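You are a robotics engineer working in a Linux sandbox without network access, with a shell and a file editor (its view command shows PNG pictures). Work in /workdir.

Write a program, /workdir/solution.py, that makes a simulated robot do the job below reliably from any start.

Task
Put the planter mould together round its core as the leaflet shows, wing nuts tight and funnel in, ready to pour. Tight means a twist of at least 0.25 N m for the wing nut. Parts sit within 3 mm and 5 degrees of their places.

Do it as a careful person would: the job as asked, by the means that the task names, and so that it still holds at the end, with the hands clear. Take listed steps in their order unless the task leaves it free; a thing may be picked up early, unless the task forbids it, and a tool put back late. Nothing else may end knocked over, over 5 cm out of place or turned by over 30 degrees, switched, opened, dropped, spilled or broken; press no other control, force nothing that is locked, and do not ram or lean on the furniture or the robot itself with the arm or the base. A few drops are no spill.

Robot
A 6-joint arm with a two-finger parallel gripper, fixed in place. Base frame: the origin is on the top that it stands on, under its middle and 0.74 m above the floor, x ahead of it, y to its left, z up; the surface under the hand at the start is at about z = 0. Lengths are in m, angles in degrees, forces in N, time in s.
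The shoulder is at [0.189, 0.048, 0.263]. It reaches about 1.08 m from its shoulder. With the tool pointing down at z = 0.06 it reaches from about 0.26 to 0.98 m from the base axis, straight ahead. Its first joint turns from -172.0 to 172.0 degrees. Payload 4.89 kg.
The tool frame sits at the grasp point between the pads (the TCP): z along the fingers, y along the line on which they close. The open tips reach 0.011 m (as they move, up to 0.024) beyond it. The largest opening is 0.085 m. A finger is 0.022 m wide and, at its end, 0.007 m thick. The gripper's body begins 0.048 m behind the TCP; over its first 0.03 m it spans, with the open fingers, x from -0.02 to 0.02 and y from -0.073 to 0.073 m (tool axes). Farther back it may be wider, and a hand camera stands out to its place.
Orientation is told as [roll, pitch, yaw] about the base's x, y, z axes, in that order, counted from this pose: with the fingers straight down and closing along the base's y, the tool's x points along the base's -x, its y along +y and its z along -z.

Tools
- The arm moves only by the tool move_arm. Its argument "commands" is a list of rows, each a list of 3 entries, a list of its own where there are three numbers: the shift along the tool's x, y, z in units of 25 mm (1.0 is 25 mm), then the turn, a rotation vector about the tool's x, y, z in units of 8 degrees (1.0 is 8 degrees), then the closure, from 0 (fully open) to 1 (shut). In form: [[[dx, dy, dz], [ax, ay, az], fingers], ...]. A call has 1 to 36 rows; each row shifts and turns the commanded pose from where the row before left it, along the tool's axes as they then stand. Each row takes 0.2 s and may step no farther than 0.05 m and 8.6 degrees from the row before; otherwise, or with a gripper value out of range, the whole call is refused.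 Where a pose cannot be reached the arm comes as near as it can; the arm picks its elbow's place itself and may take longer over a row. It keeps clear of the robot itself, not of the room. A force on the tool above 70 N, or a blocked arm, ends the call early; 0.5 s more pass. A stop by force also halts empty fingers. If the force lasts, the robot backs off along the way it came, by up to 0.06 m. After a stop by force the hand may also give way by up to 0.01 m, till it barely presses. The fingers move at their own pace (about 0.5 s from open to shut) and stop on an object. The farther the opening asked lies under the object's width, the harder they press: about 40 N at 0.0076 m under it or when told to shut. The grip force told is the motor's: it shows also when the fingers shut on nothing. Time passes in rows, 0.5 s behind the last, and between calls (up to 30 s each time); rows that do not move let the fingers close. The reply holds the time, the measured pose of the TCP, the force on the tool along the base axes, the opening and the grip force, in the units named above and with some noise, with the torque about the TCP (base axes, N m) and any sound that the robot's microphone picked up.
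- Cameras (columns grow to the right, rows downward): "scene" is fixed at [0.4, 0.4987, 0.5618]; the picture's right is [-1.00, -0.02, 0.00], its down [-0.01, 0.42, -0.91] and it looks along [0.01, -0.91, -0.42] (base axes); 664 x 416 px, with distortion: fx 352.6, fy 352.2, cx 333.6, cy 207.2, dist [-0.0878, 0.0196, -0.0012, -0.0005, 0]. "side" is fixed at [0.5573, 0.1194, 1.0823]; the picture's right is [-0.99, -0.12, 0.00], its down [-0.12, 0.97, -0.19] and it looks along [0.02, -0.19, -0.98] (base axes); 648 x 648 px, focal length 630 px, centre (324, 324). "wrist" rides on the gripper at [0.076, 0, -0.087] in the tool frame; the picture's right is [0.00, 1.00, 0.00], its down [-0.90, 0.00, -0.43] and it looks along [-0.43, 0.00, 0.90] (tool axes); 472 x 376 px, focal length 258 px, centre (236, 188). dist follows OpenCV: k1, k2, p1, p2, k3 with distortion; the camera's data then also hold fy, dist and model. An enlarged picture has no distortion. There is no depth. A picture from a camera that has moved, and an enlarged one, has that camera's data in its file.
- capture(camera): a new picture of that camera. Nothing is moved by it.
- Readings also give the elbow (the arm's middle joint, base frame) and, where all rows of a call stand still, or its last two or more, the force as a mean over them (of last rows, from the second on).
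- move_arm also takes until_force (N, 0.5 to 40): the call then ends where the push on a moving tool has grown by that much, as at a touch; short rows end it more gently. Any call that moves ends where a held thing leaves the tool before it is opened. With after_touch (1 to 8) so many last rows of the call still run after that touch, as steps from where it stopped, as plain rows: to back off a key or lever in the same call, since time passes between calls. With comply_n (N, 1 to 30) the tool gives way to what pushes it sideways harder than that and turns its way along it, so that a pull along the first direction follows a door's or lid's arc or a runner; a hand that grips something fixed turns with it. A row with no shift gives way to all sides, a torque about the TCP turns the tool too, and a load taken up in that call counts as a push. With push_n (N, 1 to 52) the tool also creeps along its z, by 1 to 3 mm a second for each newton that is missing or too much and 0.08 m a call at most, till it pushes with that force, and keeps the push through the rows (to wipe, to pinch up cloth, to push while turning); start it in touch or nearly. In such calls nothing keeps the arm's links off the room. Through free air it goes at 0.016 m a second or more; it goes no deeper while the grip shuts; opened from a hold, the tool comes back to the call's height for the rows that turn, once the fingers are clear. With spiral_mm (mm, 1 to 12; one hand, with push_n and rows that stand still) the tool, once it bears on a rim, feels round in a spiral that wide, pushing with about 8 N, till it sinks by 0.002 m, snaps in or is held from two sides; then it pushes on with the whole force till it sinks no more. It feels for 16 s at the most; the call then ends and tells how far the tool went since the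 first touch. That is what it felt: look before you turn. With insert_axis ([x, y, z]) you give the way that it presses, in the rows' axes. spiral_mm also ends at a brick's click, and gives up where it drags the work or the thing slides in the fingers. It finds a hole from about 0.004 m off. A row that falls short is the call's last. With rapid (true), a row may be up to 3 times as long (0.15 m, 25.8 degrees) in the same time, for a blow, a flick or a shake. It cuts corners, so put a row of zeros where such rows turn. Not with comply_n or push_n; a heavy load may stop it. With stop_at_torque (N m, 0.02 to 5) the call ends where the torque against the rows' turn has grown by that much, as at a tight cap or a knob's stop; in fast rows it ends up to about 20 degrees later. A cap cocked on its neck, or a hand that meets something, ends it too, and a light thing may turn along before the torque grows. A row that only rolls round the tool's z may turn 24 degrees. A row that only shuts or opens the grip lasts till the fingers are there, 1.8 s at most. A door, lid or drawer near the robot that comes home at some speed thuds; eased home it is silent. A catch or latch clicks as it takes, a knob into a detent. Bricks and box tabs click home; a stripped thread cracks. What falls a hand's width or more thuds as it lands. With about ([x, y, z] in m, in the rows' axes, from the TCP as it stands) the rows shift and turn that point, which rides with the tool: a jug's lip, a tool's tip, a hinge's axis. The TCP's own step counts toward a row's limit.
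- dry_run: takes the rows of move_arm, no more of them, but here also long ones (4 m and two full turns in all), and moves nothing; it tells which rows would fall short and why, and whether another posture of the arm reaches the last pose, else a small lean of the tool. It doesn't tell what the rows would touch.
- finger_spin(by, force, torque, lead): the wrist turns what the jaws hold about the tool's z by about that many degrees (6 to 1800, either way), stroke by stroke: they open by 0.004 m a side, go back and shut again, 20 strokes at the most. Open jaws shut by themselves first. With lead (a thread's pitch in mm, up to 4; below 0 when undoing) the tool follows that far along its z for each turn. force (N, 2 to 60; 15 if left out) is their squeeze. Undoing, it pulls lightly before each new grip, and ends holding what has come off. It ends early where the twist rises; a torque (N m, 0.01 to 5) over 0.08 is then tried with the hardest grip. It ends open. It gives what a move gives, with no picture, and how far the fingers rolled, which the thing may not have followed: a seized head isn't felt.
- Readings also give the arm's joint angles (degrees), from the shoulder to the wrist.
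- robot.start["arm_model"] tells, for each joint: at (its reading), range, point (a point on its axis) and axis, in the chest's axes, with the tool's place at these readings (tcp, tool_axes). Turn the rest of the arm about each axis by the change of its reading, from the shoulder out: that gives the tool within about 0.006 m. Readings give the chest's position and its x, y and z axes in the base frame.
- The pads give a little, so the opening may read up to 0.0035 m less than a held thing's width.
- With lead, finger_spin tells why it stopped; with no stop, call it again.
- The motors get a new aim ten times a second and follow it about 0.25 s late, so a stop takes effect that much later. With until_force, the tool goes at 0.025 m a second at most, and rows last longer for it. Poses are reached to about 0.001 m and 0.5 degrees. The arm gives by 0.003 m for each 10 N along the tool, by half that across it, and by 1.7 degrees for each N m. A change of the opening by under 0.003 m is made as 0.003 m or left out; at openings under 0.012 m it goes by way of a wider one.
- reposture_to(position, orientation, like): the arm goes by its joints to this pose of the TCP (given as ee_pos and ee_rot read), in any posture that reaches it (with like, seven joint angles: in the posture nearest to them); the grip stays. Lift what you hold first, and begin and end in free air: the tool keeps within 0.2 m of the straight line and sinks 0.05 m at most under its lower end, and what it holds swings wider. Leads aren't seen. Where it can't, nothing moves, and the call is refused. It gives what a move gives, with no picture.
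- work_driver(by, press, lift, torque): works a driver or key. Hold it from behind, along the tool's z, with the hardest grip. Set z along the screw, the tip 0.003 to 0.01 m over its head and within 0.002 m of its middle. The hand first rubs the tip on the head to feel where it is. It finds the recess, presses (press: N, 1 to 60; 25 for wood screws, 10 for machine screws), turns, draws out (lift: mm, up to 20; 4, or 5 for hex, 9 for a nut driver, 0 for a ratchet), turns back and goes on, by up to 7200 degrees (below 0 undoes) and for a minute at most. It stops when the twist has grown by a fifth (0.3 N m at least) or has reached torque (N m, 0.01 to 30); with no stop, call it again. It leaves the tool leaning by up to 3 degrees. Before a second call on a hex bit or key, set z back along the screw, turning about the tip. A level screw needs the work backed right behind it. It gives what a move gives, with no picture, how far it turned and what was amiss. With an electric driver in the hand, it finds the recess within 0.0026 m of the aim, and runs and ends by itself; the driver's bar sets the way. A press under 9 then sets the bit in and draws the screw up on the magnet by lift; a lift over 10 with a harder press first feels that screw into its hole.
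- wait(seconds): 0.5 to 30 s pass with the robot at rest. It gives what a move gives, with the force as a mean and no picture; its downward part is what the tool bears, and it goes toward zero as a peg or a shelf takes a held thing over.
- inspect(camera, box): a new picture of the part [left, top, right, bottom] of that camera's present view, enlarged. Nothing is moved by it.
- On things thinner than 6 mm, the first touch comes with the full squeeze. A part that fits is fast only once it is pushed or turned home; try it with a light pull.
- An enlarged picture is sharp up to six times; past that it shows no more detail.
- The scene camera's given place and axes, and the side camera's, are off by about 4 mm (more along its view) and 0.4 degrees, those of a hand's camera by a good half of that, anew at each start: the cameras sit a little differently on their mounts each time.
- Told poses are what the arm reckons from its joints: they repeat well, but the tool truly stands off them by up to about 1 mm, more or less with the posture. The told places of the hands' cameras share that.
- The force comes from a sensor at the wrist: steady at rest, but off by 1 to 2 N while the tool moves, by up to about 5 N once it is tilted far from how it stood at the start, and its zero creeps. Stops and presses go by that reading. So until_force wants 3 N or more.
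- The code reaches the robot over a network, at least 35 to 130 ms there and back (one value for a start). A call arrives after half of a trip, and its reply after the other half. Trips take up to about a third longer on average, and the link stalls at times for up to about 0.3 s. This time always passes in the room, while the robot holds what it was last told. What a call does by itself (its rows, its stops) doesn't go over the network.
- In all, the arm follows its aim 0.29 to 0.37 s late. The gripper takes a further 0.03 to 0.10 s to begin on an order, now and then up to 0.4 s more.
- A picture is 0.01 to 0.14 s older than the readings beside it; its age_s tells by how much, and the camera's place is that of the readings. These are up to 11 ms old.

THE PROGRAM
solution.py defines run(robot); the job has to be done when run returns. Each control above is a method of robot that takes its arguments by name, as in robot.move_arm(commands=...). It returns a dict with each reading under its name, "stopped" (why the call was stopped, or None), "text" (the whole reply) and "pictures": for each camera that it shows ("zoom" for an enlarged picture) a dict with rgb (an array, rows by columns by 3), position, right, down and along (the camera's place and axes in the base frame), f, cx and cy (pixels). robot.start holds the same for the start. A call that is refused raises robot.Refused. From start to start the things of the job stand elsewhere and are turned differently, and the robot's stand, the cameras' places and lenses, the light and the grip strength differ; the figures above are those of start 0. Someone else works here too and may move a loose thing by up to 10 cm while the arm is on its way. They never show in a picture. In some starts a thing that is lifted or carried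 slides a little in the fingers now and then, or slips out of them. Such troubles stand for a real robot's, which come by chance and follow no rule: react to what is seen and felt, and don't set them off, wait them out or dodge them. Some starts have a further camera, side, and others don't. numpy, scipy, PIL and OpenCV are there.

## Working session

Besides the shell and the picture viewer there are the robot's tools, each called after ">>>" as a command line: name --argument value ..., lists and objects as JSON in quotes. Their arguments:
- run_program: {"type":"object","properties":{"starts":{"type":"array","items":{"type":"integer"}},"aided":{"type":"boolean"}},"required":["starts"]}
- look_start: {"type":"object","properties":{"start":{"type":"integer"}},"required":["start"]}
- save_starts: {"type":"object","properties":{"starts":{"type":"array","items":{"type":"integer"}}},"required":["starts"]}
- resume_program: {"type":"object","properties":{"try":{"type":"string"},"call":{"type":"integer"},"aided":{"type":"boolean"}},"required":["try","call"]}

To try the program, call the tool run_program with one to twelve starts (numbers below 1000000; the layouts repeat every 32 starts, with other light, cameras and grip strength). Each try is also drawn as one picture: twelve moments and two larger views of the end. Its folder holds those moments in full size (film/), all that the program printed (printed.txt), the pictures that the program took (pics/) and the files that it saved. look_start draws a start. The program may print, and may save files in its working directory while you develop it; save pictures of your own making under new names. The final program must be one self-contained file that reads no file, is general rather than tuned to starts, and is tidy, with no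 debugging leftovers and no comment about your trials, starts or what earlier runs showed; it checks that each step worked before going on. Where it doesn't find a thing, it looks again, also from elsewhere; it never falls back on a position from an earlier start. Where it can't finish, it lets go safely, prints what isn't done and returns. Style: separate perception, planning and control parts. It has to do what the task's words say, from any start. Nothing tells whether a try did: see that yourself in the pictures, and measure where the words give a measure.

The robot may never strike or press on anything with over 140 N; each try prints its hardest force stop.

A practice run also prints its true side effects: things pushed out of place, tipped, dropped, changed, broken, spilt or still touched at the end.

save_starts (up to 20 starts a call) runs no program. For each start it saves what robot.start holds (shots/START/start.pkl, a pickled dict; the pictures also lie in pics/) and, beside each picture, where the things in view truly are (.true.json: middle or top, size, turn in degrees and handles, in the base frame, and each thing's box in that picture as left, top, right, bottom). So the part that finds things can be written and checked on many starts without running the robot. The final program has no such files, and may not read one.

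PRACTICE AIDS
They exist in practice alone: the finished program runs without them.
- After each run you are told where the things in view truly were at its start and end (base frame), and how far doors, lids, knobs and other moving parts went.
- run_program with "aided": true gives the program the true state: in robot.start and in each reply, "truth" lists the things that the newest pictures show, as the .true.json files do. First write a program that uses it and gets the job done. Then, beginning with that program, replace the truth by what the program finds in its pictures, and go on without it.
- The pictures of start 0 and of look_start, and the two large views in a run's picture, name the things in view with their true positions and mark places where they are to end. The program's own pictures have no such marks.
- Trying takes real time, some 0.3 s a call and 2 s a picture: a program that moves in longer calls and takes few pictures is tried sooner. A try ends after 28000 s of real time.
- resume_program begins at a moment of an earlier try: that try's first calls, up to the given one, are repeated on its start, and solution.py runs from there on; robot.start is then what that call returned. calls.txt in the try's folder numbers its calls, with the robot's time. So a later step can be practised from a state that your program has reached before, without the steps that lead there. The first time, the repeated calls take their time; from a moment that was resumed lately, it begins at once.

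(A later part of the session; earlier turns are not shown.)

```bash
cd /workdir && cat src/d_kinematics.py src/f_arm.py
```

```text
# ======================================================================================
# Planning: the arm's kinematics
# ======================================================================================

TOOL_DOWN = frame(np.diag([-1.0, 1.0, -1.0]))


class Kinematics:
    """Closed-form model of the six-joint arm in its elbow-up posture; angles in degrees.

    Barred are the postures that the arm has declined to take.
    """

    FOLDED, BERTH = 160.5, 5.0

    def __init__(self, start):
        model, used = start["arm_model"], [0, 1, 3, 4, 5, 6]
        point, axis = np.array(model["point"])[used], np.array(model["axis"])[used]
        self.limits = np.array(model["range"])[used]
        self.base = point[0] + start["chest position"]
        flat = point - np.outer(point @ axis[1], axis[1])
        self.upper, self.fore = np.linalg.norm(flat[2] - flat[1]), np.linalg.norm(flat[3] - flat[2])
        self.aside = (point[5] - point[0]) @ axis[1]
        self.link = (point[4] - point[5]) @ axis[4]
        self.tool = (model["tcp"] - point[4]) @ axis[5]
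        self.barred = []

    @staticmethod
    def _plane(azimuth):
        c, s = np.cos(azimuth), np.sin(azimuth)
        return np.array([c, s, 0.0]), np.array([-s, c, 0.0])

    @staticmethod
    def swing(shoulder):
        """How far the first joint may turn either way before the arm meets the pole behind it."""
        return (np.interp(shoulder, [21, 27, 33, 38, 43, 50, 55], [-106, -108.5, -112, -114.5, -118, -127, -148]),
                np.interp(shoulder, [-30, -14, -12, -3, 4], [60, 74, 81, 105, 121]))

    def bar(self, joints, pose):
        """Bars the posture just ahead of the given one on the way to a pose."""
        ahead = self.solve(pose, margin=-5, bend=0)
        if ahead is not None:
            self.barred.append(joints[:5] + self.BERTH * unit((ahead - joints)[:5]))

    def reach(self, q):
        """How far the tool stands ahead of the base axis in the arm's plane; below zero if the arm leans over backward."""
        return (self.chain(q)[0][:3, 3] - self.base) @ self._plane(np.radians(q[0]))[0]

    def with_arm(self, q, first, shoulder, elbow):
        """Joint angles with the first three replaced, and the tool's pitch kept as far as the wrist allows."""
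        wrist = np.clip(q[3] + shoulder + elbow - q[1] - q[2], *self.limits[3] + (5, -5))
        return np.r_[first, shoulder, elbow, wrist, q[4:]]

    def crossing(self, q):
        """Two folded postures, with the tool a little behind the base axis and as far ahead of it."""
        postures = [self.with_arm(q, max(q[0], -90), shoulder, 95) for shoulder in range(-90, 0)]
        return [min(postures, key=lambda posture: abs(self.reach(posture) - reach)) for reach in (-0.06, 0.06)]

    def chain(self, q):
        """The tool pose, and the arm's links as capsules: (starts, ends, radii)."""
        q1, q2, q3, q4, q5, q6 = np.radians(q)
        ahead, left = self._plane(q1)
        elbow = self.base + self.upper * (ahead * np.sin(q2) + UP * np.cos(q2))
        wrist = elbow + self.fore * (ahead * np.sin(q2 + q3) + UP * np.cos(q2 + q3))
        pitch = q2 + q3 - q4
        out, down = ahead * np.cos(pitch) - UP * np.sin(pitch), -ahead * np.sin(pitch) - UP * np.cos(pitch)
        knuckle = wrist + self.aside * left
        centre = knuckle + self.link * out
        z = down * np.sin(q5) + left * np.cos(q5)
        x = -out * np.cos(q6) - cross(z, out) * np.sin(q6)
        pose = frame(np.stack([x, cross(z, x), z], axis=1), centre + self.tool * z)
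        links = [(self.base - 0.15 * UP, self.base, 0.07),
                 (self.base, self.base + 0.15 * left, 0.07),
                 (self.base + 0.138 * left, elbow + 0.138 * left, 0.06),
                 (elbow + 0.15 * left, elbow, 0.065),
                 (elbow, wrist, 0.05),
                 (wrist - 0.02 * left, knuckle, 0.046),
                 (knuckle - 0.025 * out, centre, 0.046),
                 (centre - 0.025 * z, centre + 0.13 * z, 0.044)]
        return pose, tuple(np.array(column) for column in zip(*links))

    def solve(self, pose, margin=3.0, bend=12.0):
        """Joint angles for a tool pose; None where it is out of reach or near a joint's end."""
        x, z = pose[:3, 0], pose[:3, 2]
        centre = pose[:3, 3] - self.tool * z - self.base
        radius = np.hypot(centre[0], centre[1])
        if radius < 1.15 * self.aside:
            return None
        q1 = np.arctan2(centre[1], centre[0]) - np.arcsin(self.aside / radius)
        ahead, left = self._plane(q1)
        if abs(z @ left) > np.cos(np.radians(16 + margin)):
            return None
        pitch = np.arctan2(-z @ ahead, -z[2])
        out = ahead * np.cos(pitch) - UP * np.sin(pitch)
        far, high = centre @ ahead - self.link * np.cos(pitch), centre[2] + self.link * np.sin(pitch)
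        cosine = (far ** 2 + high ** 2 - self.upper ** 2 - self.fore ** 2) / (2 * self.upper * self.fore)
        if not np.cos(np.radians(self.FOLDED - bend / 4)) < cosine < np.cos(np.radians(bend)):
            return None
        q3 = np.arccos(cosine)
        q2 = np.arctan2(far, high) - np.arctan2(self.fore * np.sin(q3), self.upper + self.fore * cosine)
        q = np.degrees([q1, q2, q3, q2 + q3 - pitch, np.arccos(z @ left), np.arctan2(-x @ cross(z, out), -x @ out)])
        inside = np.all(q > self.limits[:, 0] + margin) and np.all(q < self.limits[:, 1] - margin)
        return q if inside else None


# ======================================================================================
# Control: the arm and its camera
# ======================================================================================

class Mishap(Exception):
    """A step went wrong in a way that looking again and another attempt may put right."""


class Missing(Exception):
    """The job cannot go on."""


class Arm:
    """Turns tool poses into rows, and keeps the latest readings. Its aim is the pose last commanded."""

    FELL_SHORT = "the arm fell short"

    def __init__(self, robot):
        self.robot, self.offset = robot, np.zeros(3)
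        self.read(robot.start)
        self.aim, self.opening = self.pose, FULL_OPENING

    def read(self, reply):
        turned = Rotation.from_euler("xyz", reply["ee_rot"], degrees=True).as_matrix()
        self.pose = frame(turned, self.offset + reply["ee_pos"]) @ TOOL_DOWN
        self.force, self.torque = np.array(reply["ft_force"]), np.array(reply["torque"])
        self.width, self.joints = reply["width"], np.delete(reply["joint angles"], 2)
        return reply["stopped"]

    def follow(self, poses, **options):
        """Goes through the poses, one a row; returns why the arm stopped early, or None."""
        for first in range(0, len(poses), 36):
            way = [self.aim] + poses[first:first + 36]
            closure = float(np.clip(1 - self.opening / FULL_OPENING, 0, 1))
            steps = [inverse(a) @ b for a, b in zip(way, way[1:])]
            rows = [[(s[:3, 3] / 0.025).tolist(), (np.degrees(rotation_vector(s)) / 8).tolist(), closure] for s in steps]
            try:
                reply = self.robot.move_arm(commands=rows, **options)
            except self.robot.Refused as refusal:
                raise Mishap(f"a move was refused: {refusal}")
            stopped = self.read(reply)
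            if not stopped and ("out of reach" in reply["text"] or self._miss(way[-1]) > 8):
                stopped = self.FELL_SHORT
            if stopped:
                nearest = min((p for a, b in zip(way, way[1:]) for p in straight(a, b, 0.5 * MM, 0.5)), key=self._miss)
                self.aim = nearest if self._miss(nearest) < 1 else self.pose
                return stopped
            self.aim = way[-1]
        return None

    def _miss(self, pose):
        return np.linalg.norm(np.divide(gap(self.pose, pose), (2.5 * MM, 2.0)))

    def go(self, *poses, step=0.02, **options):
        """Goes straight from pose to pose."""
        return self.follow([p for a, b in zip([self.aim, *poses], poses) for p in straight(a, b, step)], **options)

    def travel(self, leg):
        """Follows one leg of a route through free air; returns why the arm stopped early, or None."""
        self._take_stock()
        stopped = self.follow(straight(self.aim, leg[0], 0.049, 8.5) + leg[1:])
        self._take_stock()
        return stopped

    def _take_stock(self):
        """Rows add up on the commanded pose, so a free arm that stands well off its aim has had another aim."""
        if max(np.divide(gap(self.pose, self.aim), (1.6 * MM, 0.75))) > 1:
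            self.aim = self.pose

    def take_posture(self, joints, pose):
        """Goes by the joints to the given angles, at which the tool has the given pose."""
        angles = Rotation.from_matrix((pose @ TOOL_DOWN)[:3, :3]).as_euler("xyz", degrees=True)
        try:
            reply = self.robot.reposture_to(position=pose[:3, 3].tolist(), orientation=angles.tolist(),
                                            like=np.insert(joints, 2, 0).tolist())
        except self.robot.Refused as refusal:
            raise Mishap(f"a change of posture was refused: {refusal}")
        stopped = self.read(reply)
        self.aim = self.pose
        if stopped or np.abs(self.joints - joints).max() > 20:
            raise Mishap("the arm did not take the posture asked for")

    def grip(self, opening):
        self.opening = opening
        return self.follow([self.aim])

    def settle(self, pose):
        """Steers the tool closely to a pose; returns why the arm stopped early, or None."""
        stopped = None
        for _ in range(3):
            if not stopped and max(np.divide(gap(self.pose, pose), (0.5 * MM, 0.5))) > 1:
                stopped = self.go(self.steered(pose), step=0.01)
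        return stopped

    def steered(self, pose):
        """The pose to aim at so that the tool, which stands a little off its aim, arrives at the given one."""
        return frame((pose @ inverse(self.pose) @ self.aim)[:3, :3], pose[:3, 3] + self.aim[:3, 3] - self.pose[:3, 3])


class Eyes:
    """Takes pictures with the hand's camera."""

    def __init__(self, robot, arm):
        self.robot, self.arm, self.lens = robot, arm, np.zeros(7)
        self.sample = robot.capture(camera="wrist")["pictures"]["wrist"]
        self.mount = inverse(arm.pose) @ Picture(self.sample, self.lens, np.eye(4), arm.width).told

    def align(self, tools, pictures):
        """Finds the camera's mount, and the offset between the arm's readings and the pictures' told places."""
        terms = np.vstack([np.c_[np.eye(3, 2), tool[:3, :3]] for tool in tools] + [0.1 * np.eye(2, 5)])
        places = np.concatenate([picture.told[:3, 3] - tool[:3, 3] for tool, picture in zip(tools, pictures)] + [[0, 0]])
        x = np.linalg.lstsq(terms, places, rcond=None)[0]
        turns = Rotation.from_matrix([(inverse(tool) @ picture.told)[:3, :3] for tool, picture in zip(tools, pictures)])
        self.mount = frame(turns.mean().as_matrix(), x[2:])
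        self.arm.offset[:2] += x[:2]
        self.arm.aim = shift(*x[:2]) @ self.arm.aim

    def wide(self):
        return self._picture(self.robot.capture(camera="wrist")["pictures"]["wrist"])

    def close(self, points, margin=0.012):
        """A picture enlarged on some points and their surroundings."""
        view = Picture(self.sample, self.lens, self.mount, self.arm.width)
        view.told = self.arm.pose @ self.mount
        return self.enlarged(np.clip(view.pixels(points), 0, view.size), margin * view.pixels_per_metre(points.mean(axis=0)))

    def enlarged(self, pixels, margin):
        whole = np.array(self.sample["rgb"].shape[1::-1])
        share = np.max((np.ptp(pixels, axis=0) + 2 * margin) / whole)
        if share > 0.85:
            return self.wide()
        size = np.rint(whole * max(share, 0.2))
        corner = np.clip(np.rint((pixels.min(axis=0) + pixels.max(axis=0) - size) / 2), 0, whole - size)
        reply = self.robot.inspect(camera="wrist", box=[int(v) for v in (*corner, *(corner + size))])
        return self._picture(reply["pictures"]["zoom"])

    def _picture(self, data):
        picture = Picture(data, self.lens, self.mount, self.arm.width)
        self.arm.pose = picture.tool
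        return picture
```

```bash
cd /workdir && cat src/g1_scout.py; cat dev/repo_test.py
```

```text
# ======================================================================================
# Control: looking for things
# ======================================================================================

class Scout:
    """Carries the camera about to keep the world up to date."""

    def __init__(self, robot):
        self.arm, self.kinematics, self.world = Arm(robot), Kinematics(robot.start), World()
        self.eyes = Eyes(robot, self.arm)
        self.used_views, self.checked = [], []
        self.first_azimuth = heading(self.arm.pose[:3, 3] - self.kinematics.base)

    def space(self, but=None):
        return Space(self.kinematics, self.world.clouds(but), self.world.wall)

    def travel(self, pose, opening, load=None):
        legs = Router(self.space(), opening, load).route(self.arm.aim, pose)
        if legs is None:
            raise Mishap("no free way")
        self._go_along(legs)

    def _go_along(self, legs):
        arm = self.arm
        for leg in legs:
            stopped = arm.travel(leg)
            if stopped == arm.FELL_SHORT:
                self.kinematics.bar(arm.joints, leg[-1])
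            if stopped:
                raise Mishap(f"stopped on the way: {stopped}")

    def take_own_posture(self):
        """Brings an arm whose shoulder or wrist is turned over into the posture that all plans are made for.

        The hand passes the base axis in one quick row, since the first joint runs off if it lingers there.
        The wrist rolls over to the arm's left, so the arm first turns till the room where the hand stood lies on that side.
        """
        arm, kinematics, router = self.arm, self.kinematics, Router(self.space(), self.arm.opening)
        if kinematics.reach(arm.joints) > 0 and arm.joints[4] > 0:
            return
        if kinematics.reach(arm.joints) < 0:
            behind, ahead = kinematics.crossing(arm.joints)
            self._go_along([router.rows(arm.joints, behind)])
            if arm.follow([kinematics.chain(ahead)[0]], rapid=True) or kinematics.reach(arm.joints) < 0:
                raise Mishap("the hand did not pass over the base")
        turned = kinematics.with_arm(arm.joints, np.clip(self.first_azimuth - 60, -60, 45), -5, 75)
        self._go_along([router.rows(arm.joints, turned)])
        if turned[4] < 0:
            for joints in np.linspace(turned, np.r_[turned[:3], 70, 90, turned[5]], 6)[1:]:
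                arm.take_posture(joints, kinematics.chain(joints)[0])

    def go_to_see(self, target, distance, **wishes):
        """Brings a target into view, from farther off if need be; whether there is a way."""
        space = self.space()
        for reach in [distance, *np.arange(distance + 0.08, 0.45, 0.08)]:
            for pose in itertools.islice(viewpoints(space, self.eyes.mount, target, reach, self.arm.joints, **wishes), 3):
                legs = Router(space, self.arm.opening).route(self.arm.aim, pose)
                if legs:
                    try:
                        self._go_along(legs)
                        return True
                    except Mishap as mishap:
                        print(f"Looking from elsewhere: {mishap}.")
        return False

    def survey(self):
        """Maps the table from high above, finds the leaflet, the plate and the parts, and calibrates the camera."""
        floor, base, space = self.world.floor, self.kinematics.base, self.space()
        azimuth, pictures = self.first_azimuth, []
        waiting = [a for a in wrap(azimuth + 30.0 * np.arange(-5, 6)) if space.admits(outlook(base, a), FULL_OPENING, 0.01)]
        over_table = waiting
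        while over_table:
            azimuth = min(over_table, key=lambda a: abs(a - azimuth))
            waiting.remove(azimuth)
            self.travel(outlook(base, azimuth), self.arm.opening)
            pictures.append(self.eyes.wide())
            floor.add_bare(pictures[-1])
            ahead = np.array([base + 0.5 * turn("z", a)[:3, 0] for a in waiting]).reshape(-1, 3)
            over_table = list(itertools.compress(waiting, floor.at(floor.inside(0), ahead)))
        self.world.place_leaflet(pictures)
        floor.foreign = floor.inside(0.015) & ~floor.bare
        for picture in pictures:
            floor.foreign &= ~floor.cells_of(picture, hidden_by(picture, self.world.things()) & ~picture.hand_mask)
        self.sweep(0.45, lambda: False)
        self.find_plate()
        self.calibrate()
        self.world.place_leaflet(pictures)
        self.world.bystanders = floor.clutter()

    def calibrate(self):
        """Corrects the camera's told place by looking at the plate from several sides."""
        plate, tools, pictures = self.world.plate, [], []
        first = np.copysign(120, -self.arm.joints[5])
        for roll, distance in ((first / 2, 0.5), (first, 0.22), (0, 0.22), (-first, 0.22)):
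            if self.go_to_see(plate.pose[:3, 3] + 0.04 * UP, distance, rolls=roll + np.array([-20, 0, 20])):
                tools.append(self.arm.pose)
                pictures.append(self.eyes.close(plate.points))
        plate.pose[2, 3] = 0.0
        fit = Fit([plate], pictures, leeway(4, 4, 1, 0, 0, 2), self.world.scattered,
                  lens_spread=np.r_[leeway(2.5, 2.5, 3, 0.3, 0.3, 0.3), 0.003])
        if len(pictures) < 2 or fit.score < 0.6:
            self.world.plate_lost = True
            raise Mishap("the plate is not where it was seen")
        self.eyes.align(tools, pictures)
        self.eyes.lens += fit.lens_change
        plate.pose = fit.poses[0]

    def sweep(self, distance, done, everywhere=False, kind=None):
        """Looks at whatever is unknown on the table, or at all of it, till done() holds; also for strays of a kind."""
        floor, (normal, offset) = self.world.floor, self.world.wall
        x, y, _ = floor.cells.transpose(2, 0, 1)
        waiting = floor.near(self.kinematics.base, 1.12) & (floor.cells @ normal < offset)
        waiting &= (x > PLINTH.vertices[:, 0].max()) | (np.abs(y - PLINTH.vertices[:, 1].mean()) > 0.2)
        while not done():
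            wanted = waiting & ((floor.inside(0.02) if everywhere else floor.occupied) | floor.frontier)
            target = floor.densest(wanted, 0.4 * distance, self.arm.pose[:3, 3])
            if target is None:
                return
            waiting &= ~floor.near(target, 0.2 * distance)
            if self.go_to_see(target, distance, used=self.used_views):
                picture = self.world.observe(self.eyes)
                sharp = ~widened(np.pad(picture.hand_mask[1:-1, 1:-1], 1, constant_values=True), 25)
                waiting &= ~(floor.cells_of(picture, sharp) & floor.near(target, 0.8 * distance))
                if kind and not done():
                    self.follow_traces(kind, picture)

    def search(self, kind, done):
        """Looks ever closer and more widely for a part of a kind, till done() holds; whether it does."""
        self.sweep(0.3, done)
        for distance in (0.42, 0.3):
            self.checked = []
            if kind is not PLATE:
                self.look_round(self.world.plate.centre, kind, done)
            self.sweep(distance, done, True, None if kind is PLATE else kind)
        return done()

    def look_round(self, place, kind, done):
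        """Looks at a place from several sides, till done() holds."""
        used = []
        while len(used) < 3 and not done() and self.go_to_see(place, 0.33, used=used):
            picture = self.world.observe(self.eyes)
            used.append(picture.eye)
            if not done():
                self.follow_traces(kind, picture)

    def follow_traces(self, kind, picture):
        """Looks closely at whatever has a kind's colour in a picture and is not yet known, till it finds such a part."""
        world = self.world
        witness = Witness(picture, kind, world.things())
        for place in witness.places(world.floor.region(picture) | np.isfinite(witness.depth))[:3]:
            if all(np.linalg.norm((place - other)[:2]) > 0.04 for other in self.checked):
                self.checked.append(place)
                part = self.stray_at(kind, place)
                if part and part.grade > (0.55 if kind is NUT else 0.66):
                    world.add_stray(part)
                    return

    def stray_at(self, kind, place, but=None):
        """The part of a kind that shows best near a place from several sides, in whatever attitude; or None."""
        witnesses, known = [], self.world.things(but)
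        for margin in (0.05, 0.04, 0.015, 0.015):
            if self.go_to_see(place, 0.2 + kind.radius, used=[witness.picture.eye for witness in witnesses], size=0.03):
                picture = self.eyes.close(place + kind.radius * np.vstack([np.eye(3), -np.eye(3)]), margin)
                witnesses.append(Witness(picture, kind, known))
                place = meeting_point(witnesses, place, kind.radius)
        if sum(witness.traces.any() for witness in witnesses) < 2:
            return None
        return recognise_stray(witnesses, kind, known, place)

    def find_plate(self):
        world = self.world
        if world.plate_lost and world.plate and self.go_to_see(world.plate.centre, 0.35):
            if not world.locate_mould(self.eyes.wide(), world.newest):
                world.observe(self.eyes)
        if not self.search(PLATE, lambda: not world.plate_lost):
            raise Missing("the plate was not found")

    def find_lost(self):
        """Looks for the part that has got away, first where it was last."""
        world, kind, self.checked = self.world, self.world.lost.kind, []
        self.look_round(world.lost.centre, kind, lambda: world.accounts_for(kind))
        world.lost = None
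        self.search(kind, lambda: world.accounts_for(kind))

    def find(self, kind, rank):
        """The best ranked loose part of a kind, as it shows from near by."""
        world = self.world
        for _ in range(8):
            self.find_plate()
            if not self.search(kind, lambda: world.loose_of(kind)):
                world.forget_loose()
                if not self.search(kind, lambda: world.loose_of(kind)):
                    raise Missing(f"a {kind.name} was not found")
            part = min(world.loose_of(kind), key=rank)
            if not self.go_to_see(part.centre, 0.28, used=self.used_views, size=part.kind.radius + 0.03):
                raise Mishap(f"the {kind.name} is out of sight")
            self.used_views.append(apply(self.arm.pose, self.eyes.mount[:3, 3]))
            seen = world.examine(self.eyes, part)
            if seen is None:
                world.lost = part
                self.find_lost()
            elif not world.plate_lost:
                return seen if seen.stray or seen.grade > (0.45 if kind is NUT else 0.65) else self.second_look(seen)
        raise Mishap(f"the {kind.name} does not show clearly")

    def second_look(self, part):
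        """A part that shows poorly as it would lie on the table may lean on something."""
        stray = self.stray_at(part.kind, part.centre, but=part)
        if stray is None or stray.grade < part.grade + 0.1 or np.linalg.norm(stray.centre - part.centre) > 0.04:
            return part
        self.world.loose.remove(part)
        self.world.add_stray(stray)
        return stray


def run(robot):
    s = Scout(robot); arm, kin = s.arm, s.kinematics
    f = arm.follow
    def g(poses, **k):
        r = f(poses, **k); print(len(poses), arm.joints.round(0), r or ''); return r
    arm.follow = g
    print('joints', arm.joints.round(0))
    try: s.take_own_posture()
    except Mishap as e: print(e)
    print('end', arm.joints.round(0))
```

```bash
cd /workdir && cat src/g2_hand.py src/h_job.py
```

```text
# ======================================================================================
# Control: taking parts up, setting them down and seating them
# ======================================================================================

class Hand:
    """Moves one part at a time. While it holds one, `hold` is that part's pose in the tool frame."""

    OVER_STUDS = 0.15

    def __init__(self, scout):
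        self.scout, self.arm, self.eyes, self.world = scout, scout.arm, scout.eyes, scout.world
        self.holding, self.grasp, self.hold, self.origin = False, None, None, None

    @property
    def part(self):
        return Part(self.grasp.kind, self.arm.pose @ self.hold)

    @property
    def gripping(self):
        return self.holding and self.arm.width > 0.6 * self.grasp.pinch.width

    def pick(self, part, grasp):
        arm, planned, pinch = self.arm, part.pose, grasp.pinch
        arm.opening = pinch.opening
        self.scout.travel(backed_off(part.pose @ grasp.tool, Planner.APPROACH), arm.opening)
        if not locate([part], self.eyes.close(part.points), play_of(part, 2.5, 3), self.world.things(but=part)):
            raise Mishap(f"the {part.kind.name} is not where it was seen")
        if max(np.divide(gap(planned, part.pose), (0.006, 10))) > 1:
            raise Mishap(f"the {part.kind.name} lies otherwise than planned for")
        grasp = min((other for other in grasps_of(part) if other.pinch is pinch),
                    key=lambda other: gap(other.tool, grasp.tool)[1], default=grasp)
        tool = part.pose @ grasp.tool
        if arm.go(backed_off(tool, 0.045), backed_off(tool, 0.02), step=0.005, until_force=8) or arm.go(
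                arm.steered(tool), step=0.004, until_force=8):
            self.let_go(pinch)
            raise Mishap(f"the hand met something on its way to the {part.kind.name}")
        if not self._shut_on(pinch, part.points[:, 2].min() * part.stray):
            self.let_go(pinch)
            raise Mishap(f"the fingers did not close on the {part.kind.name} as planned")
        self.holding, self.grasp, self.hold, self.origin = True, grasp, inverse(arm.pose) @ part.pose, arm.aim
        self.world.loose.remove(part)
        if self._move(shift(z=0.025) @ arm.aim, step=0.008, **({"until_force": 15} if part.stray else {})):
            raise Mishap(f"the {part.kind.name} is caught on something")

    def _shut_on(self, pinch, ground):
        """Whether the fingers stop where they should. They reach farther as they shut, so near the ground they feel for it."""
        arm, planned, openings = self.arm, self.arm.pose, [0]
        spread, shut = (apply(arm.pose, box_corners(*hand_boxes(width)))[:2, :, 2].min() for width in (arm.width, pinch.width))
        if shut < ground + 3 * MM:
            touched = arm.go(shift(z=ground - spread - 5 * MM) @ arm.aim, step=1.5 * MM, until_force=4)
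            arm.settle(shift(z=spread - shut - 0.2 * MM) @ arm.pose if touched else planned)
            openings.insert(0, pinch.width - 6 * MM)
        for opening in openings:
            arm.grip(opening)
            if abs(arm.width - pinch.width) > 4 * MM:
                return False
        return True

    def set_down(self, goal):
        """Sets the held part on the table, the same way up as in the goal as far as there is room for that."""
        self._carry(shift(z=0.03) @ goal)
        self._look_at_held()
        part, space = self.part, self.scout.space()
        levelled = swung(part.pose, part.pose[:3, :3] @ goal[2, :3], UP)
        for pose in straight(part.pose, levelled, degrees=3)[::-1] + [part.pose]:
            pose = part.kind.grounded(pose)
            if space.admits(shift(z=2.5 * MM) @ pose @ inverse(self.hold), self.grasp.pinch.opening, 2 * MM):
                break
        self._steer(shift(z=0.01) @ pose)
        self._move(self._aim_for(shift(z=-3 * MM) @ pose), step=0.002, until_force=5)
        if self.part.points[:, 2].min() > 5 * MM:
            raise Mishap(f"the {part.kind.name} met something above the table")
        self.world.loose.append(self.part)
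        self.let_go(self.grasp.pinch)

    def insert(self, seat, place):
        """Lowers the held part into its seat, at a place in the plate's frame, till it rests; keeps hold of it.

        A nut is left to drop the last bit of the way, since pressing on it may flip it out of the fingers.
        """
        low = seat.entry + Planner.HOVER
        forces, end = ((8, 8, 8), 1.5 * MM) if seat.kind is NUT else ((8, 15, 25), -2.5 * MM)
        tolerance = max(end, 0) + 1.5 * MM
        if self.OVER_STUDS - place[2, 3] > low + 0.025:
            self._carry(shift(z=self.OVER_STUDS - place[2, 3]) @ self.world.plate.pose @ place)
            self._look_at_both()
        for force in forces:
            self._carry(shift(z=low) @ self.world.plate.pose @ place)
            self._look_at_both()
            goal = self.world.plate.pose @ place
            if not self.scout.space().admits(goal @ inverse(self.hold), self.grasp.pinch.width + 0.008, 0.5 * MM):
                raise Mishap(f"the {seat.kind.name} has slid too far in the fingers")
            self._lower(seat, goal, low, end, force)
            if seat.kind is NUT and tolerance <= (self.part.pose - goal)[2, 3] < seat.entry + 1.5 * MM:
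                self._feel_for_stud()
            if (self.part.pose - goal)[2, 3] < tolerance:
                return
            self._move(self._aim_for(shift(z=low) @ goal), step=0.008)
        raise Mishap(f"the {seat.kind.name} does not go into its place")

    def _lower(self, seat, goal, height, end, force):
        """A side piece comes down a little outside its place, clear of its neighbours, and is then drawn in."""
        outward = shift(*goal[:3, 0] * 3 * MM) if seat.kind is SIDE else np.eye(4)
        self._steer(shift(z=height) @ outward @ goal)
        way = [shift(z=7 * MM) @ outward @ goal, shift(z=6 * MM) @ goal] if seat.kind is SIDE else []
        if not way or not self._move(*map(self._aim_for, way), step=0.005, until_force=force):
            self._move(self._aim_for(shift(z=end) @ goal), step=0.002, until_force=force)

    def _feel_for_stud(self):
        """Rubs a nut that bears on its stud's tip round in a small spiral till it sinks over it."""
        arm = self.arm
        arm.follow([arm.aim] * 2, push_n=4, spiral_mm=2.5, insert_axis=(-arm.aim[2, :3]).tolist())
        arm.aim = arm.pose
        self._check_grip(None)

    def shove(self, part, start, end):
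        """Pushes a part with the shut fingers; it then has to be found again."""
        arm = self.arm
        arm.grip(0)
        self.scout.travel(shift(z=0.05) @ start, 0)
        if not arm.go(arm.steered(start), step=0.005, until_force=6):
            arm.go(arm.steered(end), step=0.005, until_force=8)
        self.world.loose.remove(part)
        self.world.lost = Part(part.kind, shift(*0.8 * (arm.pose - start)[:2, 3]) @ part.pose)
        arm.go(shift(z=0.05) @ arm.aim, step=0.012)

    def let_go(self, pinch):
        self.arm.grip(pinch.opening)
        self.holding = False
        self.arm.go(backed_off(self.arm.aim, Planner.APPROACH), step=0.012)

    def put_back(self):
        """Lowers what is still held where it came from, or else where the hand is, till it touches, and lets it go."""
        arm, kind = self.arm, self.grasp.kind
        if arm.width > 3 * MM:
            try:
                if np.linalg.norm((self.part.centre - self.world.plate.centre)[:2]) < 0.12:
                    arm.go(shift(z=max(0.01, self.OVER_STUDS - self.part.points[:, 2].min())) @ arm.aim)
                self._carry(shift(z=0.04) @ self.origin @ self.hold)
            except Mishap as mishap:
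                print(f"Setting it down here: {mishap}.")
        if arm.width > 3 * MM:
            arm.go(shift(z=self.origin[2, 3] - arm.aim[2, 3] - 2 * MM) @ arm.aim, step=0.004, until_force=5)
        self.world.lost = self.part if self.gripping else Part(kind, kind.lying(0, *self.part.centre[:2], 0))
        if arm.width > 3 * MM:
            self.let_go(self.grasp.pinch)
        self.holding, arm.opening = False, self.grasp.pinch.opening

    def _aim_for(self, pose):
        return self.arm.steered(pose @ inverse(self.hold))

    def _move(self, *poses, **options):
        stopped = self.arm.go(*poses, **options)
        self._check_grip(None if "until_force" in options else stopped)
        return stopped

    def _check_grip(self, stopped):
        if not self.gripping:
            raise Mishap(f"the {self.grasp.kind.name} slipped out of the fingers")
        if stopped:
            raise Mishap(f"stopped with the {self.grasp.kind.name}: {stopped}")

    def _carry(self, pose):
        self.scout.travel(pose @ inverse(self.hold), self.grasp.pinch.width, apply(self.hold, self.grasp.kind.points[::3]))

    def _steer(self, pose):
        self._check_grip(self.arm.settle(pose @ inverse(self.hold)))

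    def _look_at_held(self):
        """Finds how the part sits in the fingers; whether it shows there."""
        picture = self.eyes.close(self.part.points)
        part = self.part
        pads = self.arm.pose @ shift(z=finger_reach(self.arm.width) - 0.006)
        spun = part.kind.period or self.grasp.slant > 3 or part.kind is COLLAR
        shows = locate([part], picture, leeway(2, 0.7, 2, 1.5, 4, 2 if spun else 0), self.world.things(), about=pads)
        self.hold = inverse(picture.tool) @ part.pose
        return shows

    def _look_at_both(self):
        if not self._look_at_held():
            raise Mishap(f"the {self.grasp.kind.name} does not show between the fingers")
        if not self.world.locate_mould(self.eyes.wide(), self.part):
            raise Mishap("the mould is not where it was seen")


# ======================================================================================
# Control: screwing a wing nut down
# ======================================================================================

class NutDriver:
    """Takes a nut that sits on its stud by the hub, and runs it down in half turns."""

    THREAD, PRESS, HOVER, WIDE = 7.2 * MM, 1.5 * MM, 0.04, 0.054
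    LAST_ROLL, TIGHT = 90.0, 0.5

    def __init__(self, scout):
        self.scout, self.arm, self.eyes, self.world = scout, scout.arm, scout.eyes, scout.world
        self.lean = np.eye(4)

    def screw_down(self, seat):
        self._choose_lean(seat)
        wings = heading((self.world.plate.pose @ self._look(seat))[:3, 0])
        torque = self._tighten(seat, wings)
        place = self._look(seat)
        if seat.pose[2, 3] - place[2, 3] < self.THREAD - 3 * MM:
            raise Mishap("the wing nut is stiff before it is down")
        self.world.accept(seat.pose @ shift(z=-self.THREAD) @ turn("z", heading(place[:3, 0])))
        print(f"A wing nut is down and tight at {torque:.2f} N m.")

    def _tool(self, seat, wings):
        """The pose in which the pads take the hub, with their tips just above the clamp bar."""
        hub = (self.world.plate.pose @ seat.pose)[:3, 3] + (9 * MM - self.THREAD) * UP
        return shift(*hub) @ self.lean @ shift(z=finger_reach(0.017) - 4.5 * MM) @ turn("z", wings) @ TOOL_DOWN

    def _hover(self, seat, roll):
        outward = heading((self.world.plate.pose @ seat.pose)[:3, 3] - self.scout.kinematics.base)
        return backed_off(self._tool(seat, outward + roll), self.HOVER)

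    def _choose_lean(self, seat):
        """The hand stands upright over the stud, or leans as little as the arm needs to get there."""
        space = self.scout.space()
        for angle, way in itertools.product(range(9), range(0, 360, 30)):
            self.lean = turn("z", way) @ turn("y", angle) @ turn("z", -way)
            if space.admits(self._hover(seat, 0), self.WIDE, 2 * MM):
                return
        raise Mishap("the stud is out of reach")

    def _look(self, seat):
        """The nut's place on its stud, as it shows from above."""
        world = self.world
        self.arm.opening = self.WIDE
        for roll in (0, 70, -70):
            self.scout.travel(self._hover(seat, roll), self.WIDE)
            if not world.locate_mould(self.eyes.wide(), world.newest):
                raise Mishap("the mould is not where it was seen")
            middle = world.plate.pose @ seat.pose @ shift(z=-self.THREAD / 2)
            nuts = [Part(NUT, middle @ turn("z", yaw)) for yaw in range(0, 180, 30)]
            picture = self.eyes.close(np.vstack([nut.points for nut in nuts]))
            fit = max((Fit([nut], [picture], leeway(0.6, 0.6, 3, 2, 2, 10), world.things()) for nut in nuts),
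                      key=lambda fit: fit.score)
            if fit.score > 0.5:
                world.on_trial = (seat, inverse(world.plate.pose) @ fit.poses[0])
                return world.on_trial[1]
        world.lost, world.on_trial = world.newest, None
        raise Mishap("the wing nut is not on its stud")

    def _tighten(self, seat, wings):
        """Turns the nut, whose wings have the given heading, till it is tight; returns the twist that it took."""
        arm = self.arm
        tool = self._tool(seat, heading(arm.pose[:3, 1]) - 90)
        arm.go(arm.steered(backed_off(tool, self.HOVER)))
        if arm.go(arm.steered(tool), step=0.005, until_force=8):
            raise Mishap("the hand met something on its way to the wing nut")
        axis = arm.steered(tool)[:3, 3]
        for _ in range(30):
            arm.go(frame(arm.aim[:3, :3], axis), step=0.004)
            self._roll(wrap(arm.joints[5] + heading(arm.pose[:3, 0]) - wings + 75, 180) - 75 - arm.joints[5], 22.5)
            idle_force, idle_torque = arm.force, arm.torque[2]
            arm.grip(0)
            if not 0.013 < arm.width < 0.023:
                arm.grip(self.WIDE)
                raise Mishap("the fingers did not close on the wing nut's hub")
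            arm.go(shift(z=-self.PRESS) @ arm.aim)
            stopped = self._roll(self.LAST_ROLL - arm.joints[5], 12, stop_at_torque=0.15)
            axis[:2] += np.clip(0.1 * (arm.force - idle_force)[:2], -1, 1) * MM
            tight = stopped and self._pull_tight(idle_torque)
            wings, torque = heading(arm.pose[:3, 0]), arm.torque[2] - idle_torque
            arm.grip(self.WIDE)
            if tight:
                return torque
        raise Mishap("the wing nut does not come tight")

    def _pull_tight(self, idle_torque):
        """Turns on in small steps while the nut resists; whether its twist came to what is wanted."""
        arm, high = self.arm, 0
        for step in range(20):
            arm.follow([arm.aim @ turn("z", 3.5)] * 3)
            twist_now = arm.torque[2] - idle_torque
            high = high + 1 if twist_now > self.TIGHT - 0.05 else 0
            if high == 2 or twist_now > self.TIGHT + 0.15:
                return True
            if arm.joints[5] > 165 or (step > 2 and twist_now < 0.1):
                break
        return False

    def _roll(self, degrees, step, **options):
        angles = np.linspace(0, degrees, int(abs(degrees) / step) + 2)[1:]
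        return self.arm.follow([self.arm.aim @ turn("z", angle) for angle in angles], **options)


# ======================================================================================
# The job
# ======================================================================================

class Job:
    """Works through the leaflet's steps; after a mishap it frees the hand, looks again and tries anew."""

    ATTEMPTS = 30

    def __init__(self, robot):
        self.scout, self.seats = Scout(robot), leaflet_steps()
        self.arm, self.world, self.hand = self.scout.arm, self.scout.world, Hand(self.scout)
        self.driver, self.doubted = NutDriver(self.scout), []
        self.start_afresh()

    def start_afresh(self):
        """Forgets the grasps, parts, spots and views that have been tried for the last seat."""
        self.shunned, self.misfits, self.awkward, self.used_spots, self.scout.used_views = [], [], [], [], []

    @property
    def open_seats(self):
        return [seat for seat in self.seats if seat not in self.world.seated]

    def run(self):
        try:
            self.persist(self.prepare, 6)
            self.start_afresh()
            for seat in self.seats:
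                self.persist(lambda: self.advance(seat), self.ATTEMPTS)
                self.start_afresh()
        except Missing as reason:
            print(f"Stopped: {reason}. Not in place: {', '.join(seat.kind.name for seat in self.open_seats)}.")
        else:
            print("The mould is assembled, the wing nuts are tight and the funnel is in.")
        self.stand_clear()

    def persist(self, action, attempts):
        for _ in range(attempts):
            try:
                self.free_hand()
                if action():
                    return
            except Mishap as mishap:
                print(f"Trying again: {mishap}.")
        raise Missing("too many attempts failed")

    def prepare(self):
        self.scout.take_own_posture()
        self.scout.survey()
        return True

    def advance(self, last):
        """Brings a part a step nearer to the first open seat; whether all seats up to the given one are filled."""
        world = self.world
        self.scout.find_plate()
        if world.lost:
            self.clear_up()
        while self.doubted and not world.on_trial:
            world.on_trial = (self.doubted[0], world.seated.pop(self.doubted.pop(0)))
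            self.confirm()
        if not world.on_trial:
            self.fetch(self.open_seats[0])
        if world.on_trial and world.on_trial[0].kind is NUT:
            self.driver.screw_down(world.on_trial[0])
        elif world.on_trial:
            self.confirm()
        return not set(self.open_seats) & set(self.seats[:self.seats.index(last) + 1])

    def clear_up(self):
        """Finds the lost part. One lost at the mould may have knocked what stands free there out of its place."""
        world = self.world
        if np.linalg.norm((world.lost.centre - world.plate.centre)[:2]) < 0.15 and world.lost.kind in (SIDE, COLLAR):
            self.doubted = [seat for seat in world.seated if seat.kind is SIDE]
        self.scout.find_lost()

    def fetch(self, seat):
        """Puts a part into the seat, or down where it can be taken better."""
        world, hand = self.world, self.hand
        part = self.scout.find(seat.kind, self.rank)
        if part.kind is NUT and self.on_a_stud(part):
            return
        space = self.scout.space(but=part)
        spots = free_spots(world.floor, space, part, self.used_spots[-2:])
        unfit = [pinch for pinch in self.misfits if self.misfits.count(pinch) > 1]
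        plan = Planner(space, part, seat.goals(world.plate), spots, self.shunned, unfit).first_transfer()
        if plan is None:
            return self.make_way(part, space, spots)
        grasp, stop = plan
        self.shunned.append(part.pose @ grasp.tool)
        hand.pick(part, grasp)
        if stop.grasps is not None:
            hand.set_down(stop.pose)
            self.shunned, self.used_spots = [], self.used_spots + [stop.pose[:2, 3]]
            return
        place = inverse(world.plate.pose) @ stop.pose
        try:
            hand.insert(seat, place)
        except Mishap:
            if not hand.gripping and np.linalg.norm((hand.part.pose - stop.pose)[:2, 3]) < 0.03:
                world.on_trial = (seat, place)
            self.misfits += [grasp.pinch] * hand.gripping
            raise
        hand.let_go(grasp.pinch)
        world.on_trial = (seat, place)

    def on_a_stud(self, nut):
        """Whether a nut has come to sit on a free stud; if so it is put on trial there."""
        world = self.world
        place = inverse(world.plate.pose) @ nut.pose
        for seat in self.open_seats:
            if seat.kind is NUT and gap(place, seat.pose)[0] < 6 * MM and angle_between(place[:3, 2], UP) < 8:
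                world.loose.remove(nut)
                world.on_trial = (seat, place)
        return world.on_trial is not None

    def make_way(self, part, space, spots):
        """A part that cannot be taken is next planned for with fewer scruples, and after that pushed elsewhere."""
        world = self.world
        self.awkward.append(part.centre)
        if not part.stray or self.misfits:
            part.stray, self.misfits = True, []
            return
        fixed = [world.bystanders] + [thing.points for thing in world.things() if thing not in world.loose]
        stroke = shove_of(space, part, world.floor, fixed, spots, len(self.awkward))
        if stroke is None:
            raise Mishap(f"there is no way to take the {part.kind.name}")
        self.hand.shove(part, *stroke)

    def rank(self, part):
        troubles = sum(np.linalg.norm(part.centre - place) < 0.03 for place in self.awkward)
        in_the_way = np.linalg.norm((part.centre - self.world.plate.centre)[:2]) < 0.1
        return troubles - 2.5 * in_the_way + np.linalg.norm(part.centre - self.arm.pose[:3, 3])

    def confirm(self):
        """Counts the part on trial as seated if it shows in its place, else as lost."""
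        world, scout = self.world, self.scout
        for view in range(3):
            if view:
                scout.go_to_see(world.newest.centre, 0.2, used=scout.used_views)
                if not world.locate_mould(scout.eyes.wide(), world.newest):
                    raise Mishap("the mould is not where it was seen")
            scout.used_views.append(apply(self.arm.pose, scout.eyes.mount[:3, 3]))
            part, goal = world.newest, world.newest
            spread = leeway(1.5, 1.5, 1.5, 1.5, 1.5, 2 if part.kind.period else 0)
            shows = locate([part], scout.eyes.close(part.points), spread, world.things())
            if shows and np.linalg.norm(part.centre - goal.centre) < 2.5 * MM and gap(part.pose, goal.pose)[1] < 4:
                return world.accept(world.on_trial[1])
        world.lost, world.on_trial = goal, None
        raise Mishap(f"the {part.kind.name} does not sit in its place")

    def free_hand(self):
        if self.hand.holding and self.world.on_trial:
            self.hand.let_go(self.hand.grasp.pinch)
        elif self.hand.holding:
            self.hand.put_back()

    def stand_clear(self):
        try:
            self.free_hand()
            if self.world.plate:
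                self.scout.go_to_see(self.world.plate.centre, 0.45)
        except Mishap as mishap:
            print(f"Staying here: {mishap}.")


def run(robot):
    Job(robot).run()
```

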